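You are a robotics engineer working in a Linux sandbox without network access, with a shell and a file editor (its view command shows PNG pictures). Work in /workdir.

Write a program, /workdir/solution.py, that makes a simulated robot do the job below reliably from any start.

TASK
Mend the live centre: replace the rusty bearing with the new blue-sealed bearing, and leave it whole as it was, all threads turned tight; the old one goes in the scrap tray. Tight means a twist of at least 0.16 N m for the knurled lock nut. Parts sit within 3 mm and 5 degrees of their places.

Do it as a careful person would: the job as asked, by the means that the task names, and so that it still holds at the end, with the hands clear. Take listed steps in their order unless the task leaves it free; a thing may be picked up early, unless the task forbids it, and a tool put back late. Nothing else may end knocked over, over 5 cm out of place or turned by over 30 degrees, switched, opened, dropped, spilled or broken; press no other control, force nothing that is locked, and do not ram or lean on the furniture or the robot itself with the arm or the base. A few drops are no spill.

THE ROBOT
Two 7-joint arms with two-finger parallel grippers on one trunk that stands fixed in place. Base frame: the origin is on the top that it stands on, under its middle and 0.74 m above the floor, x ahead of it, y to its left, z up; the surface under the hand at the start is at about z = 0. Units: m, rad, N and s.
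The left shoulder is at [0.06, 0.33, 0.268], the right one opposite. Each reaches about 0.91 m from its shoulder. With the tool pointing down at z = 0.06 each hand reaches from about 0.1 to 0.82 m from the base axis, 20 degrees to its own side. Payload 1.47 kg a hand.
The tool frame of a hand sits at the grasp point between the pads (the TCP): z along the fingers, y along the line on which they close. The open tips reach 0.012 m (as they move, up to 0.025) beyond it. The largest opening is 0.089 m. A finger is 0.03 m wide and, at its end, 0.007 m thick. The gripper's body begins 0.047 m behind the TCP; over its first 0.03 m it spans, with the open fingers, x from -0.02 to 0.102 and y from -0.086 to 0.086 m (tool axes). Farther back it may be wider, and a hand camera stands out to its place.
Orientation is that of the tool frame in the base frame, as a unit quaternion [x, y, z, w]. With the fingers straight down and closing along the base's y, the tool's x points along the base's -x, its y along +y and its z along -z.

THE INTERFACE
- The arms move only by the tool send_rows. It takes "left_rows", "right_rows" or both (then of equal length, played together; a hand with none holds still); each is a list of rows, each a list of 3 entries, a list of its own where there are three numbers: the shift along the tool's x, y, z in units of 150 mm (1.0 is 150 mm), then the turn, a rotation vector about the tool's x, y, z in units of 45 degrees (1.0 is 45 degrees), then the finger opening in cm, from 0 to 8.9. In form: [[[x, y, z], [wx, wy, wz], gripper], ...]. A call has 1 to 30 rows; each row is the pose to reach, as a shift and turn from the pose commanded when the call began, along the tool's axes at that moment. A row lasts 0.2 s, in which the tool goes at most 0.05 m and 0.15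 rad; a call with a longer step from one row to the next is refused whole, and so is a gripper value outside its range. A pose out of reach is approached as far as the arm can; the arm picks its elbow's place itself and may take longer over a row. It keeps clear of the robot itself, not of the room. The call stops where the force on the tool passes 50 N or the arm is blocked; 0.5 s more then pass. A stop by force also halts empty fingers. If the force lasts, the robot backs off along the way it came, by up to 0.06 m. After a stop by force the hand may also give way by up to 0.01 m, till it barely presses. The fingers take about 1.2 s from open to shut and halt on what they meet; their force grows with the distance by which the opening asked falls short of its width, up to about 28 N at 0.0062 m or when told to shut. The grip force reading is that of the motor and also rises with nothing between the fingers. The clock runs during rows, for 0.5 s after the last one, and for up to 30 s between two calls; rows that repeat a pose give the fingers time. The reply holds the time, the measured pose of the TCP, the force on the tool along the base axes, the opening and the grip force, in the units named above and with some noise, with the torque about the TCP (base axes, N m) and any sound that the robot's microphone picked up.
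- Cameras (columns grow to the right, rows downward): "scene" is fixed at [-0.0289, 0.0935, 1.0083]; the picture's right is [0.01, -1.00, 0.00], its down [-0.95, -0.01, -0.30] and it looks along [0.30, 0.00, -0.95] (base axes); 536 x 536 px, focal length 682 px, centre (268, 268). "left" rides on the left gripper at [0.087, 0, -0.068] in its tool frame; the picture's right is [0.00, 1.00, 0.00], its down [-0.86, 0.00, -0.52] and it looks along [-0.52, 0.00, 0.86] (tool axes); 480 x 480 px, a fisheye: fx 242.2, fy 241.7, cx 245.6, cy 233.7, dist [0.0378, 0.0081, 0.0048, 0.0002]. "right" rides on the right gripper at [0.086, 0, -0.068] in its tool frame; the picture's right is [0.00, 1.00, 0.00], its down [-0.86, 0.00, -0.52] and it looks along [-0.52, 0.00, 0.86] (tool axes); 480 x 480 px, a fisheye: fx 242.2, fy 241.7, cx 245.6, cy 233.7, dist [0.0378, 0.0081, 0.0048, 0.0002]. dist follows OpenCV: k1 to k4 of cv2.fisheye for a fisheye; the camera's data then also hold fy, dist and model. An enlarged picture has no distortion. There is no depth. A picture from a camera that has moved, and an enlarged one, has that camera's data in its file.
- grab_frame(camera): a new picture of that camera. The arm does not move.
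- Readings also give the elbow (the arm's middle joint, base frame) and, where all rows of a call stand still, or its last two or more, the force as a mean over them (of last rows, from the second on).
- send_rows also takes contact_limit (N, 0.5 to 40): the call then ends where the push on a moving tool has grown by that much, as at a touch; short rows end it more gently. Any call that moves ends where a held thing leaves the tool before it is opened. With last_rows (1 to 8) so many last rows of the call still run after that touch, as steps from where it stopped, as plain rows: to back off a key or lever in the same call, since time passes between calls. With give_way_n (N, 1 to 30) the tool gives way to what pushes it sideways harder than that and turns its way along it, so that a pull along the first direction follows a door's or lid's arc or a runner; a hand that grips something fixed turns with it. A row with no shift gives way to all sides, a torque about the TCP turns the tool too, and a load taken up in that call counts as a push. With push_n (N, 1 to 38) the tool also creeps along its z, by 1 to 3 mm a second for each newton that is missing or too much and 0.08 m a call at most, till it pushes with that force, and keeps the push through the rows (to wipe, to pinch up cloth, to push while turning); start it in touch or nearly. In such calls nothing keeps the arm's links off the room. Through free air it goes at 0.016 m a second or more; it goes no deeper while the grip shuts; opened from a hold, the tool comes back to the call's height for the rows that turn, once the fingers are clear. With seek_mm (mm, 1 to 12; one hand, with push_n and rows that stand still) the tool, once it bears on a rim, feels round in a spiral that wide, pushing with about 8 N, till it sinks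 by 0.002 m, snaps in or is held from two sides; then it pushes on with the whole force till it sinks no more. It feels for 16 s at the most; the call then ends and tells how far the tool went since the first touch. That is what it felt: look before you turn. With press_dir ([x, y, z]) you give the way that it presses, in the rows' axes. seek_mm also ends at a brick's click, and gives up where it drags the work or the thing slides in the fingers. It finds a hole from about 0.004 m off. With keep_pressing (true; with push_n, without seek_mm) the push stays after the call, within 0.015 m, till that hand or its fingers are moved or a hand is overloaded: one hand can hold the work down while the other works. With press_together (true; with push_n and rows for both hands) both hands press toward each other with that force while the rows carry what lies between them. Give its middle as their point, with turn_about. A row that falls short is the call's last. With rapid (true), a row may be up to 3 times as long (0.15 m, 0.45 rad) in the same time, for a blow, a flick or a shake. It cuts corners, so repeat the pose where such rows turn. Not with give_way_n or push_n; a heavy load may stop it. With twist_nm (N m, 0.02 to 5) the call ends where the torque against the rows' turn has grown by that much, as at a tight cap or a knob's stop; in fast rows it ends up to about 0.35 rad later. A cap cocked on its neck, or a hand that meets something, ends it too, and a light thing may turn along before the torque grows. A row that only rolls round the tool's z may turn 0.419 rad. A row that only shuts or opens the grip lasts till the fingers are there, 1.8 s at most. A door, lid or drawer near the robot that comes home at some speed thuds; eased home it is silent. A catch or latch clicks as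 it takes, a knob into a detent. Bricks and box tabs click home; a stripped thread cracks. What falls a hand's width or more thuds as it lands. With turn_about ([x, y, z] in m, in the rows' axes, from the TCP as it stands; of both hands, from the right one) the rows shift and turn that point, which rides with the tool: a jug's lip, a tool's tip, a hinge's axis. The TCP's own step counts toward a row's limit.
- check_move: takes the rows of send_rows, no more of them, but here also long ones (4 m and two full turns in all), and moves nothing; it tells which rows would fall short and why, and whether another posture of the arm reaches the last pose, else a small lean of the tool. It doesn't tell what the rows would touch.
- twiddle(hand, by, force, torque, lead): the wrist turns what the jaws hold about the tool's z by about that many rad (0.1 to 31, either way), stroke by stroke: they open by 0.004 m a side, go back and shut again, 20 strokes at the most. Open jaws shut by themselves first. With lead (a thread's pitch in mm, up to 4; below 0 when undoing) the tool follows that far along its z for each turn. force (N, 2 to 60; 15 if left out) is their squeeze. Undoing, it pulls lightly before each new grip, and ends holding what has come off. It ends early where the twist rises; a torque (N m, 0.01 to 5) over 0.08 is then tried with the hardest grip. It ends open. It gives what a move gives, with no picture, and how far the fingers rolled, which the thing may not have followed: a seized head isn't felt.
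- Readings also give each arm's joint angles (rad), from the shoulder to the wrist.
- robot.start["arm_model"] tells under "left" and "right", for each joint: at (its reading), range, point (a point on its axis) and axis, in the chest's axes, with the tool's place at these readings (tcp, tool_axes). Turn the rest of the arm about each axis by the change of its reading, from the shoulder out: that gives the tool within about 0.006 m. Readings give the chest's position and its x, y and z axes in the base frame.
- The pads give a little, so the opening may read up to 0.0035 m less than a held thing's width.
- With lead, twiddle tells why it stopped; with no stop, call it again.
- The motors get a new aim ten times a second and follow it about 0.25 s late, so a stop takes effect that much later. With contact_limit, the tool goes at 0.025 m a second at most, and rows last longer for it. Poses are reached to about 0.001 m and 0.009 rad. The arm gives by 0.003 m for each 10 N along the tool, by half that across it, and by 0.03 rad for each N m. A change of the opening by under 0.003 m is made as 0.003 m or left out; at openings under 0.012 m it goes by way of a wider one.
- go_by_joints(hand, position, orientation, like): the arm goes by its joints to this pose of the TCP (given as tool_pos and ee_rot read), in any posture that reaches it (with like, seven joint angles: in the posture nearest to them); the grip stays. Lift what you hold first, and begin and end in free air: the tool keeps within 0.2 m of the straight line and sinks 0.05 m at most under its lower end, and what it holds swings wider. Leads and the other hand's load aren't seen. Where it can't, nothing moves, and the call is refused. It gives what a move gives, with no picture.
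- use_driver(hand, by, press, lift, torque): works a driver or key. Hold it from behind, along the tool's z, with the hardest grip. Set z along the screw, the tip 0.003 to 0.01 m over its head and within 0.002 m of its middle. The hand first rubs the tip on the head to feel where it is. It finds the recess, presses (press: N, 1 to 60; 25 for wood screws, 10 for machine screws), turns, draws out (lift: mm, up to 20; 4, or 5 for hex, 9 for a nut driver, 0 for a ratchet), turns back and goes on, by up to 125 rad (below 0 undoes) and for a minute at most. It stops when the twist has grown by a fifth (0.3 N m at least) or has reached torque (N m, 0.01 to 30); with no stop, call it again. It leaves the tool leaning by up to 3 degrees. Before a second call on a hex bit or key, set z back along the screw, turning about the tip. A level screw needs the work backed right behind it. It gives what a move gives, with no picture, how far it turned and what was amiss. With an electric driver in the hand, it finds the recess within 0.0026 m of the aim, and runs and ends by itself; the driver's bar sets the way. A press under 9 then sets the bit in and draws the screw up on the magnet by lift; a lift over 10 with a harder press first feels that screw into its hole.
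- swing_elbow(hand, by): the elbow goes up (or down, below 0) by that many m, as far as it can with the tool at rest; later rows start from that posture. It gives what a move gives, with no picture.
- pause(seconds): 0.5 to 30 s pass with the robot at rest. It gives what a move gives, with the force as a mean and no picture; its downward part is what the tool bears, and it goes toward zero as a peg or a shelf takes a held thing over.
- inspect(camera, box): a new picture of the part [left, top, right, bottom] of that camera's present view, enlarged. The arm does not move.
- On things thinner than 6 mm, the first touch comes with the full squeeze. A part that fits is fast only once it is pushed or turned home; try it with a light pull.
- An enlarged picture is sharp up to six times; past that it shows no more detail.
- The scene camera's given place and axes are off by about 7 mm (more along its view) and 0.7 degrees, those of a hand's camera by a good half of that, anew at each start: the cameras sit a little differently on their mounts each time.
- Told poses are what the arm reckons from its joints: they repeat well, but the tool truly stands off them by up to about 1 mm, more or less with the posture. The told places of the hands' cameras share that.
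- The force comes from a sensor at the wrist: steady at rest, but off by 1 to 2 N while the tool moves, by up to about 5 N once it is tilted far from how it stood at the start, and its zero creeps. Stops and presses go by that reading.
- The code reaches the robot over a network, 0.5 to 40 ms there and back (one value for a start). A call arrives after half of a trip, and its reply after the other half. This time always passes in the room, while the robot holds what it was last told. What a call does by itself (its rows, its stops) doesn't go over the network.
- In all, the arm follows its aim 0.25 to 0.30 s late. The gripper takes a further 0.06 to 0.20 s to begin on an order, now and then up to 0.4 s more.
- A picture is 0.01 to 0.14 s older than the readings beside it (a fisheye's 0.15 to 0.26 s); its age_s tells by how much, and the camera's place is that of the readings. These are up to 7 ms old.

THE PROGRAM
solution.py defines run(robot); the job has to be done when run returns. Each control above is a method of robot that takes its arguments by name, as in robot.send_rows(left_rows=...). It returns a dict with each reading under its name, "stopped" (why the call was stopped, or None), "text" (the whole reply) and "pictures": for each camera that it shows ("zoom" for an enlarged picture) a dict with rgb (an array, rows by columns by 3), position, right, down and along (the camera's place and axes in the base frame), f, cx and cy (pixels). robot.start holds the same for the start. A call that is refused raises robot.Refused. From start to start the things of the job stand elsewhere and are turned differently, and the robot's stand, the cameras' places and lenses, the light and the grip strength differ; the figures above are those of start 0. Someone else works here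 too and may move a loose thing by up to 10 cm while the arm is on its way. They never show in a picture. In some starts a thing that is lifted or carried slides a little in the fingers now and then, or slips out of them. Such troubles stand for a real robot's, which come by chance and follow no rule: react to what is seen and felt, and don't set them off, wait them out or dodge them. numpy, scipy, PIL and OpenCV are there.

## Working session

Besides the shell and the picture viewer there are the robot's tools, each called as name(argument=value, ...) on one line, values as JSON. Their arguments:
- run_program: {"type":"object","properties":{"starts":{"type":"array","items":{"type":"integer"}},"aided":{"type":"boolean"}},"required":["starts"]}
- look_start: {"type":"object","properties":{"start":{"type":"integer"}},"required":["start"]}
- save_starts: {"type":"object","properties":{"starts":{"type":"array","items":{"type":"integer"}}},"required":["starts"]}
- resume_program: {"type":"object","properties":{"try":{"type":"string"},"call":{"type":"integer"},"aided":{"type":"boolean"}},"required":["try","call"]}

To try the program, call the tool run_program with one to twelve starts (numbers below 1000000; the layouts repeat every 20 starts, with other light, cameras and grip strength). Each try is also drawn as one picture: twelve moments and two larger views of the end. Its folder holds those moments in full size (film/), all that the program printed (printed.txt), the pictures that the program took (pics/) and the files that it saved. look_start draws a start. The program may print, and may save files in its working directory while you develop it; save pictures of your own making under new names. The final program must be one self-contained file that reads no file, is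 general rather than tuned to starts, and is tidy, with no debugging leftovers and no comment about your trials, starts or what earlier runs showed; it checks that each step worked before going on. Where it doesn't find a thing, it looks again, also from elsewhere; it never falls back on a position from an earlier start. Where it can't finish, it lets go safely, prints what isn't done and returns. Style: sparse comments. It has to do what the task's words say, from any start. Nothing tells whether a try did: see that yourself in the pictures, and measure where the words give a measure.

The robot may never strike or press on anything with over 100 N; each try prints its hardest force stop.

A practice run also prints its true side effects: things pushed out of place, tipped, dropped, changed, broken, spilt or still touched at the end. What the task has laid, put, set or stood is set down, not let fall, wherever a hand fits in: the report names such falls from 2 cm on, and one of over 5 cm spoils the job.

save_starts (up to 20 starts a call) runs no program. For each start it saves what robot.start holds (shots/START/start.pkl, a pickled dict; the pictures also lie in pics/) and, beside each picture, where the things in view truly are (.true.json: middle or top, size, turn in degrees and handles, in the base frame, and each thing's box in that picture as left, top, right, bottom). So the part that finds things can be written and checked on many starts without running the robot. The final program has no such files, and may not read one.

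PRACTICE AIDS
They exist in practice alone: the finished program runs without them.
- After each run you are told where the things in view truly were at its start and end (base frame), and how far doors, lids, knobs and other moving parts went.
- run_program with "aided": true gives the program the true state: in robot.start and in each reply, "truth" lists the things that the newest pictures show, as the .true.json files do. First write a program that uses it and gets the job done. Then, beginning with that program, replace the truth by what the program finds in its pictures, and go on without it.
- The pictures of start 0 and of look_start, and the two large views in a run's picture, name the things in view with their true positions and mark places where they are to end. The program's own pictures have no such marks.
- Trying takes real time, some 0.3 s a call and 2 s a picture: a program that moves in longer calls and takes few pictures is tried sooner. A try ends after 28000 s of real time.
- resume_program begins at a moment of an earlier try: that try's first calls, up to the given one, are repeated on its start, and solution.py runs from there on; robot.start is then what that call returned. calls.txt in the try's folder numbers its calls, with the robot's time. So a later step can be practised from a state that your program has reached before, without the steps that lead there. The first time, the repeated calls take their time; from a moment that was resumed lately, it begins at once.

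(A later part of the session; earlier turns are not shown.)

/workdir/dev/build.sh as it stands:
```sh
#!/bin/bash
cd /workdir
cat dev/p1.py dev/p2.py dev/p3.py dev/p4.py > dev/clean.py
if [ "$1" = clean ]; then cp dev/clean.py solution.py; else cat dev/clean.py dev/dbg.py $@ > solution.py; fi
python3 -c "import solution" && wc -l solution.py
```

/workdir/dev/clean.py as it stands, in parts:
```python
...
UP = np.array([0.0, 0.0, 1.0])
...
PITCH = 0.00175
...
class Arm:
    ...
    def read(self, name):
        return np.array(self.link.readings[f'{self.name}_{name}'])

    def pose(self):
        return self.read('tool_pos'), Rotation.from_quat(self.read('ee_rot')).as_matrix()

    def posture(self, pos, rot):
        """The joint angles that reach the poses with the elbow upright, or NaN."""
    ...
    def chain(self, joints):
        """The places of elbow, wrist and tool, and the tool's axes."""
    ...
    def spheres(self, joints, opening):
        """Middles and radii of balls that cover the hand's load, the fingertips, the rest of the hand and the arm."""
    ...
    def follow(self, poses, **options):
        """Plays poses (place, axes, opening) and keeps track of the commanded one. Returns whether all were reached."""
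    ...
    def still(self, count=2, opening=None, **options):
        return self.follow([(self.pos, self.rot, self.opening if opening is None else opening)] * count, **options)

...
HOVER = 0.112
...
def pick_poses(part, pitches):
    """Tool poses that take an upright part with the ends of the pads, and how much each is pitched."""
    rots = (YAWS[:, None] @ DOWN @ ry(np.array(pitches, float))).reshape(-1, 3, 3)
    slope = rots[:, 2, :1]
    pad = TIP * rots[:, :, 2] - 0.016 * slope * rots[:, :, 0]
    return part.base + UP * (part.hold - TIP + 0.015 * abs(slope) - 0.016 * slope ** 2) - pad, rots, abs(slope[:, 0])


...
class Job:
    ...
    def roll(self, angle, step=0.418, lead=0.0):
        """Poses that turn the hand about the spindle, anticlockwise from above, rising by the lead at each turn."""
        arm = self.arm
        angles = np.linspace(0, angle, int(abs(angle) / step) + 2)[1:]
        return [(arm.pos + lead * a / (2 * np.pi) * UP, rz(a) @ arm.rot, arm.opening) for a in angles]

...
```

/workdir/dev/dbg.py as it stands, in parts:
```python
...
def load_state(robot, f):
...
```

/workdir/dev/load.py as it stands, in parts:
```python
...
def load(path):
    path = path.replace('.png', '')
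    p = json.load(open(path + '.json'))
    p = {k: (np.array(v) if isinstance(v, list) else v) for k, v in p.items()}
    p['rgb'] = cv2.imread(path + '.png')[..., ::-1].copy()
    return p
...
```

```bash
cd /workdir; sed -n 238,300p runs/007_start0/printed.txt | cut -c1-200; echo; sed -n 222,282p runs/007_start7/printed.txt | cut -c1-200
```

```text
>> pick_up red bearing t=373 #221
      #222 374.4 send1 p=[0.2648, 0.1585, 0.1408] yaw=-23 tilt=31.6 F=[0.0, -0.4, -0.1] Tz=-0.070 w=0.0592  
      #223 375.9 go_b p=[0.2647, 0.1585, 0.3306] yaw=-23 tilt=31.3 F=[0.0, -0.5, -0.1] Tz=-0.080 w=0.0588  
      #224 377.1 go_b p=[0.3332, -0.0169, 0.33] yaw=-68 tilt=11.7 F=[0.0, -0.4, -1.3] Tz=-0.040 w=0.0592  
      #225 378.5 go_b p=[0.3329, -0.0166, 0.1424] yaw=-67 tilt=11.4 F=[-0.4, -0.2, -0.2] Tz=-0.020 w=0.0592  
   hover left [ 0.3328 -0.0166  0.142 ] strain 7.43 q [ 0.82   0.155  0.112  2.08  -0.073  1.103 -0.204]
   spot red bearing True est [ 0.3308 -0.0149  0.    ] true [0.331, -0.015, 0.006] tilt 0 z [0.0, 0.011] @378 err [-0.2  0.1 -0.5]
   pinpoint red bearing 0.9583333333333334 est [ 0.3295 -0.0148  0.    ] true [0.331, -0.015, 0.006] tilt 0 z [0.0, 0.011] @378 err [-1.5  0.2 -0.5]
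      #229 380.0 send3 p=[0.3302, -0.0166, 0.0531] yaw=-67 tilt=11.4 F=[0.0, -0.1, -0.3] Tz=-0.020 w=0.0592  
      #230 382.1 send8 p=[0.3302, -0.0172, 0.0304] yaw=-67 tilt=11.4 F=[-0.2, 0.0, -0.3] Tz=-0.020 w=0.0592 {'contact_limit': 5} 
      #231 383.7 send2 p=[0.3302, -0.0172, 0.0306] yaw=-67 tilt=11.4 F=[-0.1, -0.2, 0.1] Tz=-0.020 w=0.0348  
      #232 386.0 send8 p=[0.3304, -0.0168, 0.1427] yaw=-67 tilt=11.4 F=[-0.1, 0.0, -1.2] Tz=-0.020 w=0.0348  
>> fit_on red bearing t=386 #232
      #233 387.2 go_b p=[0.3306, -0.0161, 0.2497] yaw=-67 tilt=11.4 F=[-0.2, 0.0, -0.9] Tz=-0.030 w=0.0348  
      #234 388.6 go_b p=[0.2603, 0.1602, 0.2502] yaw=-45 tilt=11.1 F=[0.1, -0.4, -0.8] Tz=-0.020 w=0.0348  
      #235 389.8 go_b p=[0.2606, 0.1598, 0.1419] yaw=-45 tilt=11.5 F=[0.1, -0.3, -1.0] Tz=-0.010 w=0.0348  
   hover left [0.2604 0.1595 0.142 ] strain 1.02 q [ 0.689 -0.438  0.026  2.695 -0.003  1.084 -0.07 ]
      #237 390.5 send1 p=[0.2608, 0.1596, 0.1422] yaw=-45 tilt=11.4 F=[0.0, -0.1, -1.0] Tz=-0.010 w=0.0348  
      #238 394.7 send17 p=[0.2608, 0.1595, 0.0965] yaw=-45 tilt=11.4 F=[-0.1, -0.4, -0.1] Tz=-0.030 w=0.0348 {'contact_limit': 6} stopped in row 17 (left hand): the force on the tool changed
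      #239 396.0 send2 p=[0.2608, 0.1595, 0.0965] yaw=-45 tilt=11.4 F=[0.1, -0.1, -0.6] Tz=-0.030 w=0.0488  
      #240 397.2 send3 p=[0.2605, 0.1595, 0.14] yaw=-45 tilt=11.3 F=[0.1, -0.1, -0.4] Tz=-0.020 w=0.0488  
>> pick_up lock nut t=397 #240
      #241 398.2 send1 p=[0.2604, 0.1595, 0.1398] yaw=-45 tilt=11.4 F=[-0.1, -0.2, -0.5] Tz=-0.020 w=0.0540  
      #242 399.4 go_b p=[0.2604, 0.1594, 0.25] yaw=-45 tilt=11.2 F=[0.0, -0.1, -0.6] Tz=-0.020 w=0.0540  
      #243 402.9 go_b p=[0.367, -0.0969, 0.2502] yaw=90 tilt=11.4 F=[0.1, -0.4, -0.5] Tz=0.000 w=0.0540  
      #244 404.0 go_b p=[0.3672, -0.097, 0.1421] yaw=90 tilt=11.5 F=[0.5, -0.4, -0.6] Tz=-0.020 w=0.0540  
   hover left [ 0.3664 -0.0965  0.142 ] strain 11.42 q [0.894 0.19  0.017 2.115 0.194 0.689 2.34 ]
   spot lock nut True est [ 0.3651 -0.0958  0.    ] true [0.365, -0.099, 0.007] tilt 0 z [0.0, 0.013] @404 err [ 0.1  3.2 -0.5]
   pinpoint lock nut 0.7156781174066499 est [ 0.3645 -0.0979  0.    ] true [0.365, -0.099, 0.007] tilt 0 z [0.0, 0.013] @404 err [-0.5  1.1 -0.5]
      #248 405.5 send3 p=[0.3654, -0.0964, 0.0556] yaw=90 tilt=11.5 F=[0.0, -0.7, -0.3] Tz=0.010 w=0.0540  
      #249 407.9 send9 p=[0.3649, -0.0961, 0.0303] yaw=90 tilt=11.5 F=[0.3, -0.6, -0.4] Tz=-0.010 w=0.0540 {'contact_limit': 5} 
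      #250 409.5 send2 p=[0.3649, -0.096, 0.0305] yaw=90 tilt=11.5 F=[0.3, -0.6, -0.1] Tz=-0.010 w=0.0300  
      #251 411.6 send8 p=[0.3646, -0.0959, 0.1423] yaw=90 tilt=11.5 F=[0.1, -0.6, -1.2] Tz=0.000 w=0.0300  
>> fit_on lock nut t=412 #251
>> screw_on  t=412 #251
      #252 412.8 go_b p=[0.3649, -0.0957, 0.2502] yaw=90 tilt=11.5 F=[0.4, -0.6, -0.9] Tz=-0.010 w=0.0300  
      #253 414.6 go_b p=[0.256, 0.1584, 0.2502] yaw=45 tilt=0.0 F=[0.0, -0.2, -1.1] Tz=0.000 w=0.0300  
      #254 415.7 go_b p=[0.2561, 0.1574, 0.1423] yaw=45 tilt=0.1 F=[0.3, -0.3, -1.1] Tz=0.000 w=0.0300  
   hover left [0.2561 0.1579 0.1418] strain 0.43 q [ 0.688 -0.648  0.035  2.864  0.026  0.925  1.484]
      #256 416.5 send1 p=[0.256, 0.1576, 0.1418] yaw=45 tilt=0.1 F=[0.3, -0.2, -1.0] Tz=0.000 w=0.0300  
      #257 418.9 send10 p=[0.2567, 0.1578, 0.1204] yaw=45 tilt=0.0 F=[-0.3, -0.2, 0.0] Tz=-0.010 w=0.0300 {'contact_limit': 4} stopped in row 10 (left hand): the force on the tool changed
      #258 424.9 send27 p=[0.2563, 0.1578, 0.1208] yaw=-98 tilt=0.2 F=[-0.9, 0.6, 2.1] Tz=0.010 w=0.0300 {'twist_nm': 0.12} 
      #259 427.5 send8 p=[0.2595, 0.1611, 0.1149] yaw=45 tilt=0.2 F=[0.1, 0.0, -0.5] Tz=-0.010 w=0.0412  
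      #260 429.9 send7 p=[0.2604, 0.1605, 0.1158] yaw=-98 tilt=0.2 F=[2.5, 0.6, 1.5] Tz=0.010 w=0.0292 {'twist_nm': 0.12} 
      #261 432.3 send8 p=[0.2591, 0.1605, 0.1141] yaw=45 tilt=0.2 F=[0.2, -0.3, -0.5] Tz=0.000 w=0.0412  
      #262 435.3 send7 p=[0.2613, 0.16, 0.1159] yaw=-98 tilt=0.5 F=[3.0, -0.7, 1.7] Tz=-0.020 w=0.0300 {'twist_nm': 0.12} 
      #263 438.3 send8 p=[0.259, 0.161, 0.1135] yaw=45 tilt=0.2 F=[0.3, -0.2, -0.4] Tz=0.000 w=0.0412  
      #264 441.2 send7 p=[0.2591, 0.1607, 0.1145] yaw=-98 tilt=0.0 F=[-1.7, 0.8, 4.0] Tz=0.020 w=0.0000 {'twist_nm': 0.12} 
      #265 444.4 send8 p=[0.2588, 0.1612, 0.1136] yaw=45 tilt=0.2 F=[0.3, -0.1, -0.7] Tz=-0.010 w=0.0420  
      #266 446.9 send7 p=[0.2592, 0.1604, 0.1145] yaw=12 tilt=0.2 F=[-0.2, -0.7, 0.4] Tz=-0.020 w=0.0000 {'twist_nm': 0.12} stopped in row 4 (left hand): the held thing left the tool; 
      #267 450.7 send16 p=[0.2594, 0.1605, 0.1145] yaw=-5 tilt=0.1 F=[0.1, -0.3, -0.4] Tz=-0.010 w=0.0000 {'twist_nm': 0.1} 
      #268 451.8 send3 p=[0.2593, 0.1605, 0.1145] yaw=-5 tilt=0.1 F=[0.2, -0.3, -0.5] Tz=-0.010 w=0.0000  
      #269 455.6 send16 p=[0.2593, 0.1603, 0.1145] yaw=-23 tilt=0.1 F=[0.4, -0.2, -0.4] Tz=-0.010 w=0.0000 {'twist_nm': 0.1} 
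      #270 456.8 send3 p=[0.2593, 0.1603, 0.1145] yaw=-23 tilt=0.1 F=[0.1, -0.4, -0.5] Tz=-0.010 w=0.0000  
      #271 460.5 send16 p=[0.2594, 0.1603, 0.1145] yaw=-40 tilt=0.1 F=[0.0, -0.4, -0.6] Tz=-0.010 w=0.0000 {'twist_nm': 0.1} 
      #272 461.7 send3 p=[0.2594, 0.1603, 0.1145] yaw=-40 tilt=0.1 F=[0.1, -0.5, -0.5] Tz=-0.010 w=0.0000  
      #273 465.5 send16 p=[0.2593, 0.1604, 0.1145] yaw=-57 tilt=0.1 F=[0.4, -0.5, -0.5] Tz=0.000 w=0.0000 {'twist_nm': 0.1} 
      #274 466.6 send3 p=[0.2594, 0.1605, 0.1145] yaw=-57 tilt=0.1 F=[0.2, -0.3, -0.3] Tz=0.000 w=0.0000  
      #275 468.2 send2 p=[0.2596, 0.1605, 0.1149] yaw=-57 tilt=0.1 F=[0.3, -0.3, -0.3] Tz=-0.010 w=0.0440  
      #276 469.2 send2 p=[0.2594, 0.1603, 0.1392] yaw=-57 tilt=0.3 F=[0.3, -0.4, -0.4] Tz=0.000 w=0.0440  
>> pick_up cone head t=469 #276
      #277 470.5 send1 p=[0.2594, 0.1602, 0.1393] yaw=-57 tilt=0.3 F=[0.2, -0.4, -0.6] Tz=-0.010 w=0.0760  
      #278 472.0 go_b p=[0.2591, 0.1604, 0.3301] yaw=-57 tilt=0.1 F=[0.1, -0.1, -0.5] Tz=-0.010 w=0.0760  

>> fit_on red bearing t=363 #209
      #210 364.2 go_b p=[-0.008, 0.681, 0.3304] yaw=45 tilt=11.3 F=[0.3, 0.0, -0.8] Tz=0.000 w=0.0348  
      #211 367.8 go_b p=[0.2097, 0.5103, 0.3305] yaw=158 tilt=11.5 F=[0.1, 0.1, -0.8] Tz=0.000 w=0.0348  
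      #212 369.1 go_b p=[0.2095, 0.5097, 0.1416] yaw=157 tilt=11.4 F=[-0.1, 0.0, -0.6] Tz=0.020 w=0.0348  
   hover left [0.2095 0.51   0.142 ] strain 15.31 q [-1.058 -0.829  0.017  2.974  0.253  0.986  1.56 ]
      #214 369.9 send1 p=[0.2099, 0.5101, 0.1422] yaw=157 tilt=11.4 F=[0.3, -0.1, -0.8] Tz=0.020 w=0.0348  
      #215 373.9 send17 p=[0.2093, 0.511, 0.0972] yaw=157 tilt=11.3 F=[0.0, 0.3, -0.1] Tz=0.000 w=0.0348 {'contact_limit': 6} stopped in row 17 (left hand): the force on the tool changed
      #216 375.2 send2 p=[0.21, 0.5104, 0.097] yaw=157 tilt=11.3 F=[0.1, 0.1, -0.2] Tz=0.000 w=0.0487  
      #217 376.4 send3 p=[0.2091, 0.5098, 0.1402] yaw=157 tilt=11.3 F=[0.4, 0.0, -0.6] Tz=-0.010 w=0.0487  
>> pick_up lock nut t=376 #217
      #218 377.3 send1 p=[0.2091, 0.5098, 0.1401] yaw=157 tilt=11.3 F=[0.2, 0.1, -0.4] Tz=-0.010 w=0.0536  
      #219 378.8 go_b p=[0.2097, 0.5103, 0.3306] yaw=157 tilt=11.4 F=[0.3, 0.2, -0.1] Tz=0.000 w=0.0536  
      #220 383.5 go_b p=[0.313, 0.2483, 0.3301] yaw=-158 tilt=31.5 F=[0.0, 0.2, -0.4] Tz=-0.010 w=0.0536  
      #221 384.9 go_b p=[0.3125, 0.2494, 0.1432] yaw=-158 tilt=31.5 F=[0.0, 0.2, -0.6] Tz=0.000 w=0.0536  
   hover left [0.313  0.2487 0.1437] strain 19.56 q [ 0.588 -0.96  -0.003  3.135 -0.684  0.763 -1.707]
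   spot lock nut True est [0.3185 0.2497 0.    ] true [0.319, 0.251, 0.007] tilt 0 z [0.0, 0.013] @385 err [-0.5 -1.3 -0.5]
   pinpoint lock nut 0.5684555869066078 est [0.3197 0.2497 0.    ] true [0.319, 0.251, 0.007] tilt 0 z [0.0, 0.013] @385 err [ 0.7 -1.3 -0.5]
      #225 386.4 send3 p=[0.3143, 0.2478, 0.0571] yaw=-158 tilt=31.5 F=[0.6, 0.0, 0.1] Tz=0.020 w=0.0536  
      #226 388.7 send9 p=[0.3145, 0.2469, 0.0316] yaw=-158 tilt=31.5 F=[0.4, 0.1, -0.2] Tz=0.010 w=0.0536 {'contact_limit': 5} 
      #227 390.5 send2 p=[0.3146, 0.2469, 0.0317] yaw=-158 tilt=31.5 F=[0.3, 0.3, 0.2] Tz=0.000 w=0.0293  
      #228 392.6 send8 p=[0.3136, 0.2476, 0.1439] yaw=-158 tilt=31.4 F=[0.2, 0.2, -0.9] Tz=0.000 w=0.0293  
>> fit_on lock nut t=393 #228
>> screw_on  t=393 #228
      #229 394.0 go_b p=[0.3142, 0.2477, 0.3302] yaw=-158 tilt=31.2 F=[0.6, 0.1, -0.9] Tz=0.010 w=0.0293  
      #230 399.0 go_b p=[0.2221, 0.5053, 0.3304] yaw=157 tilt=0.3 F=[0.3, 0.1, -0.6] Tz=0.000 w=0.0293  
      #231 400.4 go_b p=[0.2218, 0.5051, 0.1427] yaw=157 tilt=0.3 F=[0.3, -0.1, -0.7] Tz=0.000 w=0.0293  
   hover left [0.2218 0.5049 0.1421] strain 12.16 q [-0.848 -0.768  0.028  2.929  0.019  0.981  1.908]
      #233 401.1 send1 p=[0.2217, 0.5051, 0.1427] yaw=157 tilt=0.3 F=[0.3, 0.0, -0.6] Tz=0.000 w=0.0293  
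      #234 404.0 send10 p=[0.2218, 0.5056, 0.1155] yaw=157 tilt=0.3 F=[0.0, 0.1, 0.4] Tz=0.000 w=0.0293 {'contact_limit': 4} stopped in row 10 (left hand): the force on the tool changed
      #235 405.6 send27 p=[0.2199, 0.5029, 0.1154] yaw=140 tilt=0.7 F=[0.2, 0.3, 0.3] Tz=0.010 w=0.0293 {'twist_nm': 0.12} stopped in row 6 (left hand): the torque grew by the amount 
      #236 410.7 send16 p=[0.218, 0.5009, 0.1151] yaw=125 tilt=1.2 F=[-0.1, 0.3, 0.1] Tz=0.010 w=0.0293 {'twist_nm': 0.1} stopped in row 15 (left hand): the torque grew by the amount
      #237 411.9 send3 p=[0.2179, 0.5009, 0.1151] yaw=125 tilt=1.2 F=[-0.1, 0.2, 0.0] Tz=0.010 w=0.0293  
      #238 415.9 send16 p=[0.2162, 0.5003, 0.1147] yaw=116 tilt=2.0 F=[-0.6, 0.0, 0.2] Tz=0.010 w=0.0293 {'twist_nm': 0.1} stopped in row 10 (left hand): the torque grew by the amount
      #239 417.0 send3 p=[0.2162, 0.5003, 0.1146] yaw=116 tilt=2.0 F=[-0.6, 0.1, 0.1] Tz=0.010 w=0.0293  
      #240 422.5 send16 p=[0.2137, 0.4997, 0.1147] yaw=100 tilt=2.2 F=[-1.2, -0.5, 0.3] Tz=0.020 w=0.0293 {'twist_nm': 0.1} stopped in row 15 (left hand): the torque grew by the amount
      #241 423.6 send3 p=[0.2137, 0.4997, 0.1147] yaw=100 tilt=2.2 F=[-0.4, -0.2, 0.3] Tz=0.020 w=0.0293  
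      #242 427.9 send16 p=[0.2115, 0.4988, 0.1146] yaw=89 tilt=2.9 F=[-1.2, -0.4, 0.5] Tz=0.030 w=0.0293 {'twist_nm': 0.1} stopped in row 12 (left hand): the torque grew by the amount
      #243 429.0 send3 p=[0.2115, 0.4988, 0.1145] yaw=89 tilt=2.9 F=[-1.1, -0.6, 0.5] Tz=0.020 w=0.0293  
      #244 430.4 send2 p=[0.2115, 0.4988, 0.1145] yaw=89 tilt=2.9 F=[0.1, 0.0, 0.1] Tz=0.010 w=0.0432  
      #245 431.5 send2 p=[0.2115, 0.499, 0.1399] yaw=89 tilt=2.7 F=[0.4, 0.0, 0.1] Tz=0.000 w=0.0432  
>> pick_up cone head t=432 #245
      #246 432.8 send1 p=[0.2115, 0.499, 0.1398] yaw=89 tilt=2.7 F=[0.5, -0.1, 0.1] Tz=0.000 w=0.0763  
      #247 434.2 go_b p=[0.2118, 0.4988, 0.3305] yaw=89 tilt=2.8 F=[0.2, 0.0, 0.4] Tz=0.000 w=0.0763  
      #248 436.9 go_b p=[0.1802, 0.7584, 0.3304] yaw=23 tilt=11.4 F=[0.3, -0.1, 0.2] Tz=0.010 w=0.0763  
      #249 438.1 go_b p=[0.1805, 0.7572, 0.1647] yaw=23 tilt=11.5 F=[0.3, 0.2, 0.2] Tz=0.010 w=0.0763  
   hover left [0.1803 0.7574 0.1645] strain 29.18 q [-1.171  0.087 -0.058  2.108 -0.162  1.087 -0.749]
   spot cone head True est [0.1786 0.7567 0.    ] true [0.178, 0.755, 0.044] tilt 0 z [0.0, 0.089] @438 err [0.6 1.7 0.5]
   pinpoint cone head 0.9036874151849127 est [0.1784 0.7556 0.    ] true [0.178, 0.755, 0.044] tilt 0 z [0.0, 0.089] @438 err [0.4 0.6 0.5]
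      #253 439.2 send1 p=[0.18, 0.7564, 0.1537] yaw=23 tilt=11.4 F=[0.3, 0.1, 0.1] Tz=0.010 w=0.0763  
      #254 445.7 send30 p=[0.1803, 0.7564, 0.0647] yaw=23 tilt=11.4 F=[0.4, 0.3, 0.1] Tz=0.010 w=0.0763 {'contact_limit': 5} 
      #255 447.1 send4 p=[0.1804, 0.7566, 0.0529] yaw=23 tilt=11.4 F=[0.2, 0.2, 0.2] Tz=0.020 w=0.0763 {'contact_limit': 5} 
      #256 449.1 send2 p=[0.1805, 0.7569, 0.0531] yaw=23 tilt=11.4 F=[0.9, -0.6, 1.7] Tz=0.010 w=0.0519  
      #257 451.3 send8 p=[0.1802, 0.7563, 0.1647] yaw=23 tilt=11.4 F=[0.2, 0.4, -6.2] Tz=0.020 w=0.0519  
>> fit_on cone head t=451 #257
      #258 452.6 go_b p=[0.1802, 0.7565, 0.3299] yaw=23 tilt=11.4 F=[0.2, 0.0, -5.7] Tz=0.000 w=0.0519  
      #259 456.1 go_b p=[0.2095, 0.5101, 0.3303] yaw=157 tilt=11.3 F=[0.2, 0.3, -5.9] Tz=-0.010 w=0.0519  
      #260 457.3 go_b p=[0.2095, 0.5104, 0.1648] yaw=157 tilt=11.8 F=[0.1, 0.2, -5.6] Tz=0.000 w=0.0519  
   hover left [0.2095 0.51   0.1645] strain 22.51 q [-1.065 -0.869  0.007  2.923  0.239  1.077  1.573]
      #262 458.1 send1 p=[0.2095, 0.5105, 0.1649] yaw=157 tilt=11.7 F=[0.4, 0.3, -6.1] Tz=0.000 w=0.0519  
      #263 462.6 send28 p=[0.2092, 0.5098, 0.1121] yaw=157 tilt=11.7 F=[0.3, 0.5, -6.3] Tz=-0.010 w=0.0519 {'contact_limit': 6} stopped in row 20 (left hand): the force on the tool changed
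Trying again: the cone head does not go down to its seat.
```

```bash
cd /workdir; sed -n 155,200p runs/008_start0/printed.txt | cut -c1-200; echo; sed -n 195,268p runs/008_start8/printed.txt | cut -c1-200
```

```text
>> pick_up blue bearing t=250 #152
      #153 251.5 send1 p=[0.2593, -0.139, 0.1395] yaw=68 tilt=0.0 F=[0.0, 0.1, -0.5] Tz=-0.010 w=0.0660  
      #154 252.8 go_b p=[0.2597, -0.1391, 0.33] yaw=68 tilt=0.1 F=[-0.1, 0.0, -0.3] Tz=-0.010 w=0.0660  
      #155 259.3 go_b p=[0.3379, 0.2197, 0.3298] yaw=180 tilt=0.1 F=[0.2, 0.1, -0.4] Tz=-0.010 w=0.0660  
      #156 260.8 go_b p=[0.3379, 0.2197, 0.1395] yaw=180 tilt=0.2 F=[0.1, 0.1, -0.1] Tz=-0.010 w=0.0660  
   hover left [0.338  0.2197 0.1395] strain 0.00 q [ 0.396 -0.471 -0.021  2.758 -0.01   0.855 -2.759]
   spot blue bearing True est [0.3364 0.2188 0.    ] true [0.338, 0.219, 0.006] tilt 0 z [0.0, 0.012] @261 err [-1.6 -0.2 -0. ]
   pinpoint blue bearing 0.5208333333333334 est [0.3369 0.2192 0.    ] true [0.338, 0.219, 0.006] tilt 0 z [0.0, 0.012] @261 err [-1.1  0.2 -0. ]
      #160 262.3 send3 p=[0.3366, 0.2192, 0.0518] yaw=180 tilt=0.2 F=[0.2, 0.1, -0.2] Tz=0.000 w=0.0660  
      #161 264.6 send9 p=[0.3372, 0.2186, 0.0275] yaw=180 tilt=0.1 F=[0.2, 0.1, -0.3] Tz=0.000 w=0.0660 {'contact_limit': 5} 
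      #162 266.4 send2 p=[0.3371, 0.2187, 0.0275] yaw=180 tilt=0.1 F=[0.2, 0.0, 0.0] Tz=0.000 w=0.0420  
      #163 268.6 send8 p=[0.3372, 0.2195, 0.1401] yaw=180 tilt=0.1 F=[0.5, -0.1, -0.9] Tz=0.000 w=0.0420  
>> fit_on blue bearing t=269 #163
      #164 269.5 go_b p=[0.3367, 0.2189, 0.1706] yaw=180 tilt=0.1 F=[0.3, -0.2, -1.3] Tz=0.000 w=0.0420  
      #165 270.6 go_b p=[0.2599, 0.1597, 0.1702] yaw=158 tilt=0.2 F=[0.3, 0.0, -1.0] Tz=-0.010 w=0.0420  
      #166 271.5 go_b p=[0.2599, 0.1596, 0.1393] yaw=158 tilt=0.1 F=[0.2, 0.0, -0.6] Tz=0.000 w=0.0420  
   hover left [0.2601 0.1599 0.1395] strain 0.00 q [ 0.73  -0.637 -0.026  2.868 -0.021  0.909 -2.812]
   PEEK  blue bearing true-expected (tool axes, mm) [-1.2 -0.1 -0.2] tilt 0 z [0.112, 0.124] @272
      #169 272.6 send1 p=[0.2598, 0.1598, 0.1392] yaw=158 tilt=0.0 F=[0.0, -0.2, -0.9] Tz=0.000 w=0.0420  
      #170 277.1 send27 p=[0.2601, 0.1598, 0.0895] yaw=158 tilt=0.1 F=[0.2, 0.0, -1.1] Tz=-0.010 w=0.0420 {'contact_limit': 6} stopped in row 20 (left hand): the force on the tool changed
Trying again: the blue bearing does not go down to its seat.
>> recover blue bearing t=277 #170
      #171 278.4 send4 p=[0.26, 0.16, 0.1396] yaw=158 tilt=0.1 F=[0.1, -0.2, -1.1] Tz=-0.010 w=0.0420  
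>> fit_on blue bearing t=278 #171
      #172 279.4 go_b p=[0.2603, 0.1597, 0.1703] yaw=158 tilt=0.0 F=[0.1, 0.1, -1.1] Tz=0.000 w=0.0420  
      #173 280.1 go_b p=[0.2602, 0.1598, 0.17] yaw=158 tilt=0.0 F=[0.2, 0.1, -1.1] Tz=0.000 w=0.0420  
      #174 281.0 go_b p=[0.2599, 0.1599, 0.1391] yaw=158 tilt=0.1 F=[0.1, 0.1, -0.9] Tz=0.000 w=0.0420  
   hover left [0.2601 0.1599 0.1395] strain 0.00 q [ 0.745 -0.635 -0.042  2.868 -0.033  0.909 -2.803]
   PEEK  blue bearing true-expected (tool axes, mm) [-0.9  0.5 -0.4] tilt 11 z [0.106, 0.129] @281
      #177 282.1 send1 p=[0.2598, 0.16, 0.1391] yaw=158 tilt=0.1 F=[0.0, 0.0, -1.0] Tz=0.000 w=0.0420  
      #178 286.7 send27 p=[0.2597, 0.1601, 0.0851] yaw=158 tilt=0.1 F=[0.3, -0.2, -0.1] Tz=0.010 w=0.0420 {'contact_limit': 6} stopped in row 20 (left hand): the force on the tool changed
Trying again: the blue bearing does not go down to its seat.
>> recover blue bearing t=287 #178
      #179 288.0 send4 p=[0.2595, 0.1604, 0.1401] yaw=158 tilt=0.1 F=[0.2, -0.1, -0.7] Tz=-0.010 w=0.0420  
>> fit_on blue bearing t=288 #179
      #180 289.0 go_b p=[0.26, 0.1602, 0.1699] yaw=158 tilt=0.1 F=[0.3, 0.0, -1.1] Tz=-0.010 w=0.0416  
      #181 289.7 go_b p=[0.2598, 0.1599, 0.1702] yaw=158 tilt=0.1 F=[0.3, -0.3, -1.1] Tz=-0.010 w=0.0416  
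      #182 290.6 go_b p=[0.2599, 0.1596, 0.1395] yaw=158 tilt=0.1 F=[0.3, -0.3, -0.7] Tz=0.000 w=0.0416  
   hover left [0.2601 0.1599 0.1395] strain 0.00 q [ 0.731 -0.637 -0.026  2.868 -0.021  0.909 -2.812]
   PEEK  blue bearing true-expected (tool axes, mm) [-0.8  0.8  0. ] tilt 11 z [0.107, 0.129] @291
      #185 291.7 send1 p=[0.2597, 0.1598, 0.1395] yaw=158 tilt=0.1 F=[0.3, -0.2, -0.8] Tz=0.000 w=0.0416  
      #186 296.3 send27 p=[0.2597, 0.1598, 0.0859] yaw=158 tilt=0.1 F=[0.2, -0.4, -0.5] Tz=0.010 w=0.0416 {'contact_limit': 6} stopped in row 20 (left hand): the force on the tool changed
Trying again: the blue bearing does not go down to its seat.
>> recover blue bearing t=296 #186
      #187 297.7 send4 p=[0.2601, 0.1603, 0.1398] yaw=158 tilt=0.1 F=[0.4, 0.1, -0.8] Tz=-0.010 w=0.0416  
>> fit_on blue bearing t=298 #187

      #191 303.9 send23 p=[0.2105, -0.0899, 0.0917] yaw=68 tilt=0.1 F=[-0.1, 0.2, -0.3] Tz=0.010 w=0.0301 {'contact_limit': 6} stopped in row 19 (right hand): the force on the tool change
Trying again: the spacer does not go down to its seat.
>> recover spacer t=304 #191
      #192 305.3 send4 p=[0.2101, -0.0898, 0.1417] yaw=68 tilt=0.1 F=[-0.2, 0.3, -0.4] Tz=-0.010 w=0.0301  
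>> fit_on spacer t=305 #192
      #193 306.1 go_b p=[0.21, -0.0898, 0.1413] yaw=68 tilt=0.1 F=[-0.2, 0.1, -0.5] Tz=-0.010 w=0.0301  
   hover right [ 0.2108 -0.0899  0.141 ] strain 0.00 q [ 0.981 -0.543  0.03   2.803  0.023  0.881 -0.188]
   PEEK  spacer true-expected (tool axes, mm) [ 0.7 -0.3  0.3] tilt 2 z [0.112, 0.13] @306
      #196 307.2 send1 p=[0.2101, -0.0898, 0.1414] yaw=68 tilt=0.1 F=[-0.1, 0.1, -0.4] Tz=-0.010 w=0.0301  
      #197 311.5 send23 p=[0.2106, -0.0901, 0.0912] yaw=68 tilt=0.1 F=[-0.7, -0.1, -0.2] Tz=0.000 w=0.0301 {'contact_limit': 6} stopped in row 19 (right hand): the force on the tool change
Trying again: the spacer does not go down to its seat.
>> recover spacer t=312 #197
      #198 312.9 send4 p=[0.2107, -0.0898, 0.1414] yaw=68 tilt=0.1 F=[0.0, 0.2, -0.4] Tz=0.000 w=0.0301  
>> fit_on spacer t=313 #198
      #199 313.6 go_b p=[0.2106, -0.0898, 0.1411] yaw=68 tilt=0.1 F=[0.0, 0.3, -0.4] Tz=0.000 w=0.0301  
   hover right [ 0.2108 -0.0899  0.141 ] strain 0.00 q [ 0.972 -0.543  0.038  2.803  0.028  0.881 -0.194]
   PEEK  spacer true-expected (tool axes, mm) [0.9 0.1 0.1] tilt 2 z [0.111, 0.13] @314
      #202 314.7 send1 p=[0.2106, -0.0898, 0.1412] yaw=68 tilt=0.1 F=[-0.1, 0.2, -0.4] Tz=0.000 w=0.0301  
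      #203 320.0 send23 p=[0.2103, -0.0901, 0.0773] yaw=68 tilt=0.2 F=[-0.6, -0.2, 0.7] Tz=0.000 w=0.0301 {'contact_limit': 6} stopped in row 23 (right hand): the force on the tool change
      #204 321.4 send2 p=[0.2103, -0.0902, 0.0772] yaw=68 tilt=0.2 F=[-0.2, 0.2, 0.1] Tz=0.010 w=0.0439  
      #205 322.9 send5 p=[0.2106, -0.0901, 0.1411] yaw=68 tilt=0.1 F=[-0.1, 0.1, -0.1] Tz=0.000 w=0.0439  
>> pick_up red bearing t=323 #205
      #206 324.1 send1 p=[0.2106, -0.09, 0.1411] yaw=68 tilt=0.1 F=[-0.1, 0.3, 0.2] Tz=0.000 w=0.0592  
      #207 326.5 go_b p=[0.1786, 0.1572, 0.1402] yaw=90 tilt=0.2 F=[-0.3, 0.1, 0.3] Tz=0.000 w=0.0592  
   hover right [0.178  0.1582 0.1395] strain 0.00 q [ 1.299  0.208  0.035  2.051 -0.009  0.887 -0.234]
   spot red bearing True est [0.178  0.1582 0.    ] true [0.177, 0.158, 0.006] tilt 0 z [0.0, 0.011] @326 err [ 1.   0.2 -0.5]
   pinpoint red bearing 1.0 est [0.1783 0.1575 0.    ] true [0.177, 0.158, 0.006] tilt 0 z [0.0, 0.011] @326 err [ 1.3 -0.5 -0.5]
      #211 328.8 send3 p=[0.1786, 0.1576, 0.0516] yaw=90 tilt=0.2 F=[-0.1, 0.2, 0.2] Tz=0.000 w=0.0592  
      #212 331.0 send8 p=[0.1785, 0.1575, 0.0276] yaw=90 tilt=0.2 F=[-0.3, 0.5, 0.4] Tz=0.010 w=0.0589 {'contact_limit': 5} 
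      #213 332.8 send2 p=[0.1786, 0.1577, 0.0277] yaw=90 tilt=0.1 F=[-0.5, 0.3, 0.6] Tz=0.010 w=0.0347  
      #214 334.9 send8 p=[0.1782, 0.1575, 0.1395] yaw=90 tilt=0.1 F=[0.0, 0.3, -0.4] Tz=0.010 w=0.0347  
>> fit_on red bearing t=335 #214
      #215 336.5 go_b p=[0.2108, -0.0905, 0.1396] yaw=67 tilt=0.2 F=[-0.3, 0.2, -0.4] Tz=0.000 w=0.0347  
   hover right [ 0.2108 -0.0899  0.1395] strain 0.00 q [ 0.995 -0.543  0.012  2.806  0.014  0.874 -0.182]
   PEEK  red bearing true-expected (tool axes, mm) [ 0.5  0.1 -0.4] tilt 0 z [0.112, 0.123] @336
      #218 337.6 send1 p=[0.2107, -0.09, 0.14] yaw=68 tilt=0.2 F=[-0.4, 0.3, -0.3] Tz=0.000 w=0.0347  
      #219 341.2 send17 p=[0.2104, -0.0901, 0.1021] yaw=68 tilt=0.2 F=[-0.2, 0.2, -0.4] Tz=0.010 w=0.0347 {'contact_limit': 6} stopped in row 15 (right hand): the force on the tool change
Trying again: the red bearing does not go down to its seat.
>> recover red bearing t=341 #219
      #220 342.3 send3 p=[0.2102, -0.0902, 0.1397] yaw=68 tilt=0.2 F=[-0.2, 0.0, -0.3] Tz=0.000 w=0.0347  
>> fit_on red bearing t=342 #220
      #221 343.2 go_b p=[0.2105, -0.0901, 0.1707] yaw=68 tilt=0.1 F=[-0.4, 0.4, -0.3] Tz=0.010 w=0.0347  
      #222 344.0 go_b p=[0.2105, -0.0902, 0.1704] yaw=68 tilt=0.1 F=[-0.2, 0.3, -0.4] Tz=0.000 w=0.0347  
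      #223 344.9 go_b p=[0.2111, -0.0896, 0.1398] yaw=68 tilt=0.1 F=[-0.4, 0.3, -0.2] Tz=0.000 w=0.0347  
   hover right [ 0.2108 -0.0899  0.1395] strain 0.00 q [ 0.983 -0.538  0.028  2.803  0.021  0.874 -0.187]
   PEEK  red bearing true-expected (tool axes, mm) [-0.4  0.1 -0.2] tilt 1 z [0.112, 0.123] @345
      #226 346.0 send1 p=[0.211, -0.0897, 0.1399] yaw=68 tilt=0.1 F=[-0.3, 0.2, -0.1] Tz=0.010 w=0.0347  
      #227 349.5 send17 p=[0.2108, -0.0898, 0.1021] yaw=68 tilt=0.1 F=[-0.4, 0.2, -0.4] Tz=0.000 w=0.0347 {'contact_limit': 6} stopped in row 15 (right hand): the force on the tool change
Trying again: the red bearing does not go down to its seat.
>> recover red bearing t=350 #227
      #228 350.7 send3 p=[0.2108, -0.0898, 0.1407] yaw=68 tilt=0.1 F=[-0.3, 0.2, -0.3] Tz=0.000 w=0.0347  
>> fit_on red bearing t=351 #228
      #229 351.6 go_b p=[0.2107, -0.0897, 0.1703] yaw=68 tilt=0.1 F=[-0.4, 0.2, -0.3] Tz=0.000 w=0.0347  
      #230 352.3 go_b p=[0.2106, -0.0897, 0.1701] yaw=68 tilt=0.1 F=[-0.3, 0.1, -0.3] Tz=0.000 w=0.0347  
      #231 353.2 go_b p=[0.2108, -0.0892, 0.1405] yaw=68 tilt=0.1 F=[0.0, 0.1, 0.0] Tz=0.010 w=0.0347  
   hover right [ 0.2108 -0.0899  0.1395] strain 0.00 q [ 0.97  -0.538  0.04   2.801  0.03   0.876 -0.192]
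   PEEK  red bearing true-expected (tool axes, mm) [-1.1 -0.4  0.5] tilt 3 z [0.111, 0.125] @353
      #234 354.3 send1 p=[0.2107, -0.0901, 0.1398] yaw=68 tilt=0.1 F=[-0.2, 0.3, -0.2] Tz=0.000 w=0.0347  
      #235 357.9 send17 p=[0.2107, -0.0894, 0.1019] yaw=68 tilt=0.1 F=[-0.5, 0.1, -0.2] Tz=0.000 w=0.0347 {'contact_limit': 6} stopped in row 15 (right hand): the force on the tool change
Trying again: the red bearing does not go down to its seat.
>> recover red bearing t=358 #235
      #236 359.1 send3 p=[0.2105, -0.0899, 0.1397] yaw=68 tilt=0.1 F=[-0.1, -0.2, -0.4] Tz=0.000 w=0.0347  
>> fit_on red bearing t=359 #236
      #237 360.2 go_b p=[0.2106, -0.09, 0.1706] yaw=68 tilt=0.1 F=[-0.3, 0.2, -0.5] Tz=0.000 w=0.0347  
      #238 360.9 go_b p=[0.2106, -0.0901, 0.1703] yaw=68 tilt=0.1 F=[-0.1, 0.1, -0.5] Tz=0.000 w=0.0347  
      #239 361.8 go_b p=[0.2107, -0.0896, 0.14] yaw=68 tilt=0.1 F=[-0.3, 0.0, -0.2] Tz=0.000 w=0.0347  
   hover right [ 0.2108 -0.0899  0.1395] strain 0.00 q [ 0.986 -0.539  0.026  2.805  0.019  0.876 -0.183]
   PEEK  red bearing true-expected (tool axes, mm) [-0.7 -0.5  0. ] tilt 5 z [0.11, 0.125] @362
      #242 362.9 send1 p=[0.2106, -0.0897, 0.1401] yaw=68 tilt=0.1 F=[-0.3, 0.2, 0.1] Tz=0.000 w=0.0347  
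      #243 366.9 send17 p=[0.2106, -0.0898, 0.0945] yaw=68 tilt=0.1 F=[-0.5, 0.1, -0.3] Tz=0.000 w=0.0347 {'contact_limit': 6} stopped in row 17 (right hand): the force on the tool change
      #244 368.3 send2 p=[0.2106, -0.0898, 0.0945] yaw=68 tilt=0.1 F=[-0.6, -0.1, 0.1] Tz=0.000 w=0.0488  
      #245 369.8 send4 p=[0.2107, -0.0902, 0.1399] yaw=68 tilt=0.1 F=[-0.2, 0.2, 0.3] Tz=0.010 w=0.0488  
>> pick_up lock nut t=370 #245
      #246 370.8 send1 p=[0.2106, -0.0902, 0.1398] yaw=68 tilt=0.1 F=[0.0, 0.1, 0.2] Tz=0.010 w=0.0540  
```

```bash
cd /workdir; grep -h -o "stopped.*" runs/00[2-8]*/calls.txt | cut -c1-420 | sed 's/[0-9.]\+/N/g' | sort | uniq -c | sort -rn | head -20; sed -n 1,3p runs/008_start14/calls.txt | cut -c1-400; grep -h -i "stopped in\|measured" runs/00[2-6]*/printed.txt | cut -c1-500 | sed 's/[0-9.]\+/N/g' | sort | uniq -c | sort -rn | head
```

```text
1 5.4 s go_by_joints
2 5.4 s check_move
3 8.6 s go_by_joints
      1 touch N t=N [N, N, N] [N N N] F [-N, -N, N] T [N, N, N] w N g N stopped in row N (left hand): the force on the tool changed by as much as was asked; the commanded pose now lies on the row's line, as far along as the tool got
      1 touch N t=N [N, N, N] [N   N   N] F [N, -N, N] T [N, -N, N] w N g N stopped in row N (left hand): the force on the tool changed by as much as was asked; the commanded pose now lies on the row's line, as far along as the tool got
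      1 touch N t=N [N, N, N] [-N -N -N] F [N, -N, N] T [N, N, -N] w N g N stopped in row N (left hand): the force on the tool changed by as much as was asked; the commanded pose now lies on the row's line, as far along as the tool got
      1 touch N t=N [N, N, N] [-N -N  N] F [N, -N, N] T [N, N, N] w N g N stopped in row N (left hand): the force on the tool changed by as much as was asked; the commanded pose now lies on the row's line, as far along as the tool got
      1 touch N t=N [N, N, N] [-N  N  N] F [N, -N, N] T [N, N, N] w N g N stopped in row N (left hand): the force on the tool changed by as much as was asked; the commanded pose now lies on the row's line, as far along as the tool got
      1 touch N t=N [N, N, N] [-N  N   -N] F [N, N, N] T [N, -N, N] w N g N stopped in row N (left hand): the force on the tool changed by as much as was asked; the commanded pose now lies on the row's line, as far along as the tool got
      1 touch N t=N [N, N, N] [ N -N  N] F [-N, -N, N] T [N, -N, N] w N g N stopped in row N (left hand): the force on the tool changed by as much as was asked; the commanded pose now lies on the row's line, as far along as the tool got
      1 touch N t=N [N, N, N] [ N   -N -N] F [-N, -N, N] T [N, -N, N] w N g N stopped in row N (left hand): the force on the tool changed by as much as was asked; the commanded pose now lies on the row's line, as far along as the tool got
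      1 touch N t=N [N, N, N] [ N   -N  N] F [N, -N, N] T [N, N, N] w N g N stopped in row N (left hand): the force on the tool changed by as much as was asked; the commanded pose now lies on the row's line, as far along as the tool got
      1 top t=N [N, N, N] [N N N  ] F [-N, N, -N] T [-N, -N, -N] w N g N stopped in row N (left hand): the force on the tool changed by as much as was asked; the commanded pose now lies on the row's line, as far along as the tool got
```

```bash
cd /workdir; cat > dev/t11.py <<'E'
import sys,pickle,re; sys.path.insert(0,'.')
exec(open('dev/clean.py').read())
np.set_printoptions(precision=3, suppress=True, linewidth=200)
d=pickle.load(open('runs/008_start5/state_155.pkl','rb'))
class R: start=d['readings']
j=Job(R); L,A=j.arms
for t,(b,f) in zip(j.things,d['things']): t.base,t.frame=b,f
places, rots, pitch = pick_poses(j.blue, [0, -0.2, 0.2, -0.4, 0.4, -0.55, 0.55, -0.7, 0.7])
lines=open('runs/009_start5/printed.txt').read().split('\n')[2:]
el,wr,_,_=L.chain(L.read('joint angles')); print(L.shoulder,el,wr,j.blue.base)
def seg(p,a,b):
    t=np.clip((p-a)@(b-a)/((b-a)@(b-a)),0,1); return np.linalg.norm(p-a-t[...,None]*(b-a),axis=-1)
rows=[]
for i in range(0,120,3):
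    k=int(lines[i].split()[0])
    for lift,l in ((HOVER,lines[i+1]),(0,lines[i+2])):
        ok='every row' in l or 'another posture of the arm reaches' in l
        if not ok and 'other arm' not in l: continue
        p=places[k]+lift*UP
        pts=p-np.outer([0.05,0.1,0.15,0.2,0.247],rots[k][:,2])
        m,r=A.spheres(A.posture(p,rots[k]),0.066)
        g=seg(m,L.shoulder,el)-r
        rows.append((g.min(),g.argmin(),ok,k,lift,seg(pts,L.shoulder,el)))
for r in sorted(rows,key=lambda r:r[0]): print('%.3f'%r[0],*r[1:])
E
python3 dev/t11.py
```

```text
[0.06  0.33  0.268] [0.006 0.317 0.561] [0.306 0.393 0.726] [0.101 0.204 0.   ]
0.065 12 False 101 0.112 [0.162 0.153 0.158 0.166 0.174]
0.076 12 False 137 0.112 [0.161 0.151 0.156 0.167 0.178]
0.078 12 False 139 0.112 [0.169 0.167 0.18  0.2   0.221]
0.078 7 False 83 0.112 [0.155 0.139 0.138 0.14  0.141]
0.078 10 False 10 0.112 [0.155 0.139 0.138 0.14  0.141]
0.079 10 False 13 0.112 [0.155 0.14  0.143 0.157 0.173]
0.081 13 False 54 0.112 [0.154 0.136 0.133 0.135 0.136]
0.085 12 False 141 0.112 [0.176 0.181 0.199 0.225 0.251]
0.085 7 False 86 0.112 [0.157 0.146 0.152 0.171 0.193]
0.085 10 False 15 0.112 [0.157 0.146 0.152 0.171 0.193]
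0.085 10 False 2 0.112 [0.157 0.144 0.147 0.156 0.166]
0.085 7 False 85 0.112 [0.158 0.146 0.15  0.156 0.163]
0.085 10 False 12 0.112 [0.158 0.146 0.15  0.156 0.163]
0.088 12 False 125 0.112 [0.194 0.211 0.238 0.27  0.302]
0.088 13 False 27 0.112 [0.154 0.136 0.133 0.135 0.136]
0.088 16 False 27 0 [0.232 0.193 0.161 0.139 0.133]
0.088 16 False 54 0 [0.232 0.193 0.161 0.139 0.133]
0.090 10 False 19 0.112 [0.159 0.147 0.149 0.155 0.159]
0.090 7 False 92 0.112 [0.159 0.147 0.149 0.155 0.159]
0.091 12 False 94 0.112 [0.165 0.16  0.17  0.181 0.193]
0.092 12 False 134 0.112 [0.191 0.206 0.232 0.264 0.296]
0.093 10 False 17 0.112 [0.161 0.154 0.163 0.186 0.213]
0.093 7 False 88 0.112 [0.161 0.154 0.163 0.186 0.213]
0.093 12 False 96 0.112 [0.171 0.172 0.186 0.204 0.221]
0.093 13 False 46 0.112 [0.164 0.157 0.165 0.176 0.187]
0.096 10 False 4 0.112 [0.162 0.155 0.164 0.182 0.2  ]
0.096 12 False 143 0.112 [0.184 0.195 0.217 0.247 0.278]
0.098 12 False 6 0.112 [0.167 0.166 0.178 0.202 0.226]
0.098 13 False 28 0.112 [0.162 0.153 0.158 0.166 0.174]
0.099 12 False 98 0.112 [0.178 0.184 0.203 0.227 0.249]
0.101 16 False 10 0 [0.232 0.195 0.166 0.148 0.145]
0.101 16 False 83 0 [0.232 0.195 0.166 0.148 0.145]
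0.102 10 False 21 0.112 [0.165 0.16  0.17  0.181 0.193]
0.112 15 False 2 0 [0.234 0.199 0.172 0.157 0.157]
0.113 10 False 23 0.112 [0.171 0.172 0.186 0.204 0.221]
0.117 15 False 92 0 [0.234 0.201 0.175 0.162 0.162]
0.117 15 False 19 0 [0.234 0.201 0.175 0.162 0.162]
0.123 15 True 137 0 [0.236 0.204 0.18  0.168 0.171]
0.125 15 True 12 0 [0.235 0.203 0.18  0.17  0.172]
0.125 15 True 85 0 [0.235 0.203 0.18  0.17  0.172]
0.125 10 False 25 0.112 [0.178 0.184 0.203 0.227 0.249]
0.127 15 False 28 0 [0.237 0.205 0.183 0.172 0.175]
0.127 15 False 101 0 [0.237 0.205 0.183 0.172 0.175]
0.131 15 True 55 0 [0.237 0.207 0.186 0.176 0.18 ]
0.131 12 True 125 0 [0.264 0.261 0.267 0.283 0.304]
0.132 12 True 141 0 [0.249 0.232 0.226 0.231 0.245]
0.133 12 True 139 0 [0.242 0.219 0.205 0.203 0.213]
0.134 12 True 134 0 [0.261 0.257 0.262 0.276 0.296]
0.134 15 True 46 0 [0.238 0.209 0.188 0.179 0.184]
0.137 12 True 143 0 [0.256 0.247 0.248 0.259 0.277]
0.137 12 True 96 0 [0.245 0.226 0.216 0.218 0.23 ]
0.138 13 True 70 0.112 [0.184 0.195 0.217 0.247 0.278]
0.139 12 True 98 0 [0.252 0.239 0.237 0.245 0.261]
0.139 15 True 4 0 [0.238 0.21  0.191 0.184 0.19 ]
0.142 12 True 94 0 [0.24  0.213 0.197 0.192 0.199]
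0.142 12 True 6 0 [0.243 0.221 0.209 0.208 0.219]
0.145 13 True 61 0.112 [0.191 0.206 0.232 0.264 0.296]
0.145 13 True 52 0.112 [0.194 0.211 0.238 0.27  0.302]
0.147 15 True 21 0 [0.24  0.213 0.197 0.192 0.199]
0.158 15 True 66 0 [0.242 0.219 0.205 0.203 0.213]
0.168 13 True 57 0 [0.245 0.225 0.215 0.216 0.227]
0.172 15 True 23 0 [0.245 0.226 0.216 0.218 0.23 ]
0.177 13 True 68 0 [0.249 0.232 0.226 0.231 0.245]
0.180 13 True 59 0 [0.253 0.24  0.238 0.246 0.262]
0.184 13 True 25 0 [0.252 0.239 0.237 0.245 0.261]
0.189 13 True 70 0 [0.256 0.247 0.248 0.259 0.277]
0.194 13 True 61 0 [0.261 0.257 0.262 0.276 0.296]
0.195 13 True 52 0 [0.264 0.261 0.267 0.283 0.304]
```

```bash
cd /workdir; cat > dev/x1.py <<'E'
def run(robot):
    j = load_state(robot, '/workdir/runs/008_start14/state_230.pkl')
    arm = j.arm
    arm.pos, arm.rot = arm.pose(); arm.opening = 0.0
    arm.follow(j.roll(-2.0, 0.1, PITCH))
    for k in range(40):
        poses = j.roll(-0.02, lead=PITCH)
        arm.follow(poses + poses[-1:] * 2)
        print('turned', 2.0 + 0.02 * (k + 1), arm.read('ft_torque'))
        if arm.read('ft_torque')[2] > 0.42: break
    arm.still(5)
    arm.still(2, 0.044)
    arm.still(2, 0.0)
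    for k in range(20):
        poses = j.roll(0.01)
        arm.follow(poses + poses[-1:] * 2)
        print('undone', 0.01 * (k + 1), arm.read('ft_torque'))
E
dev/build.sh dev/x1.py
```

```text
1097 solution.py
```

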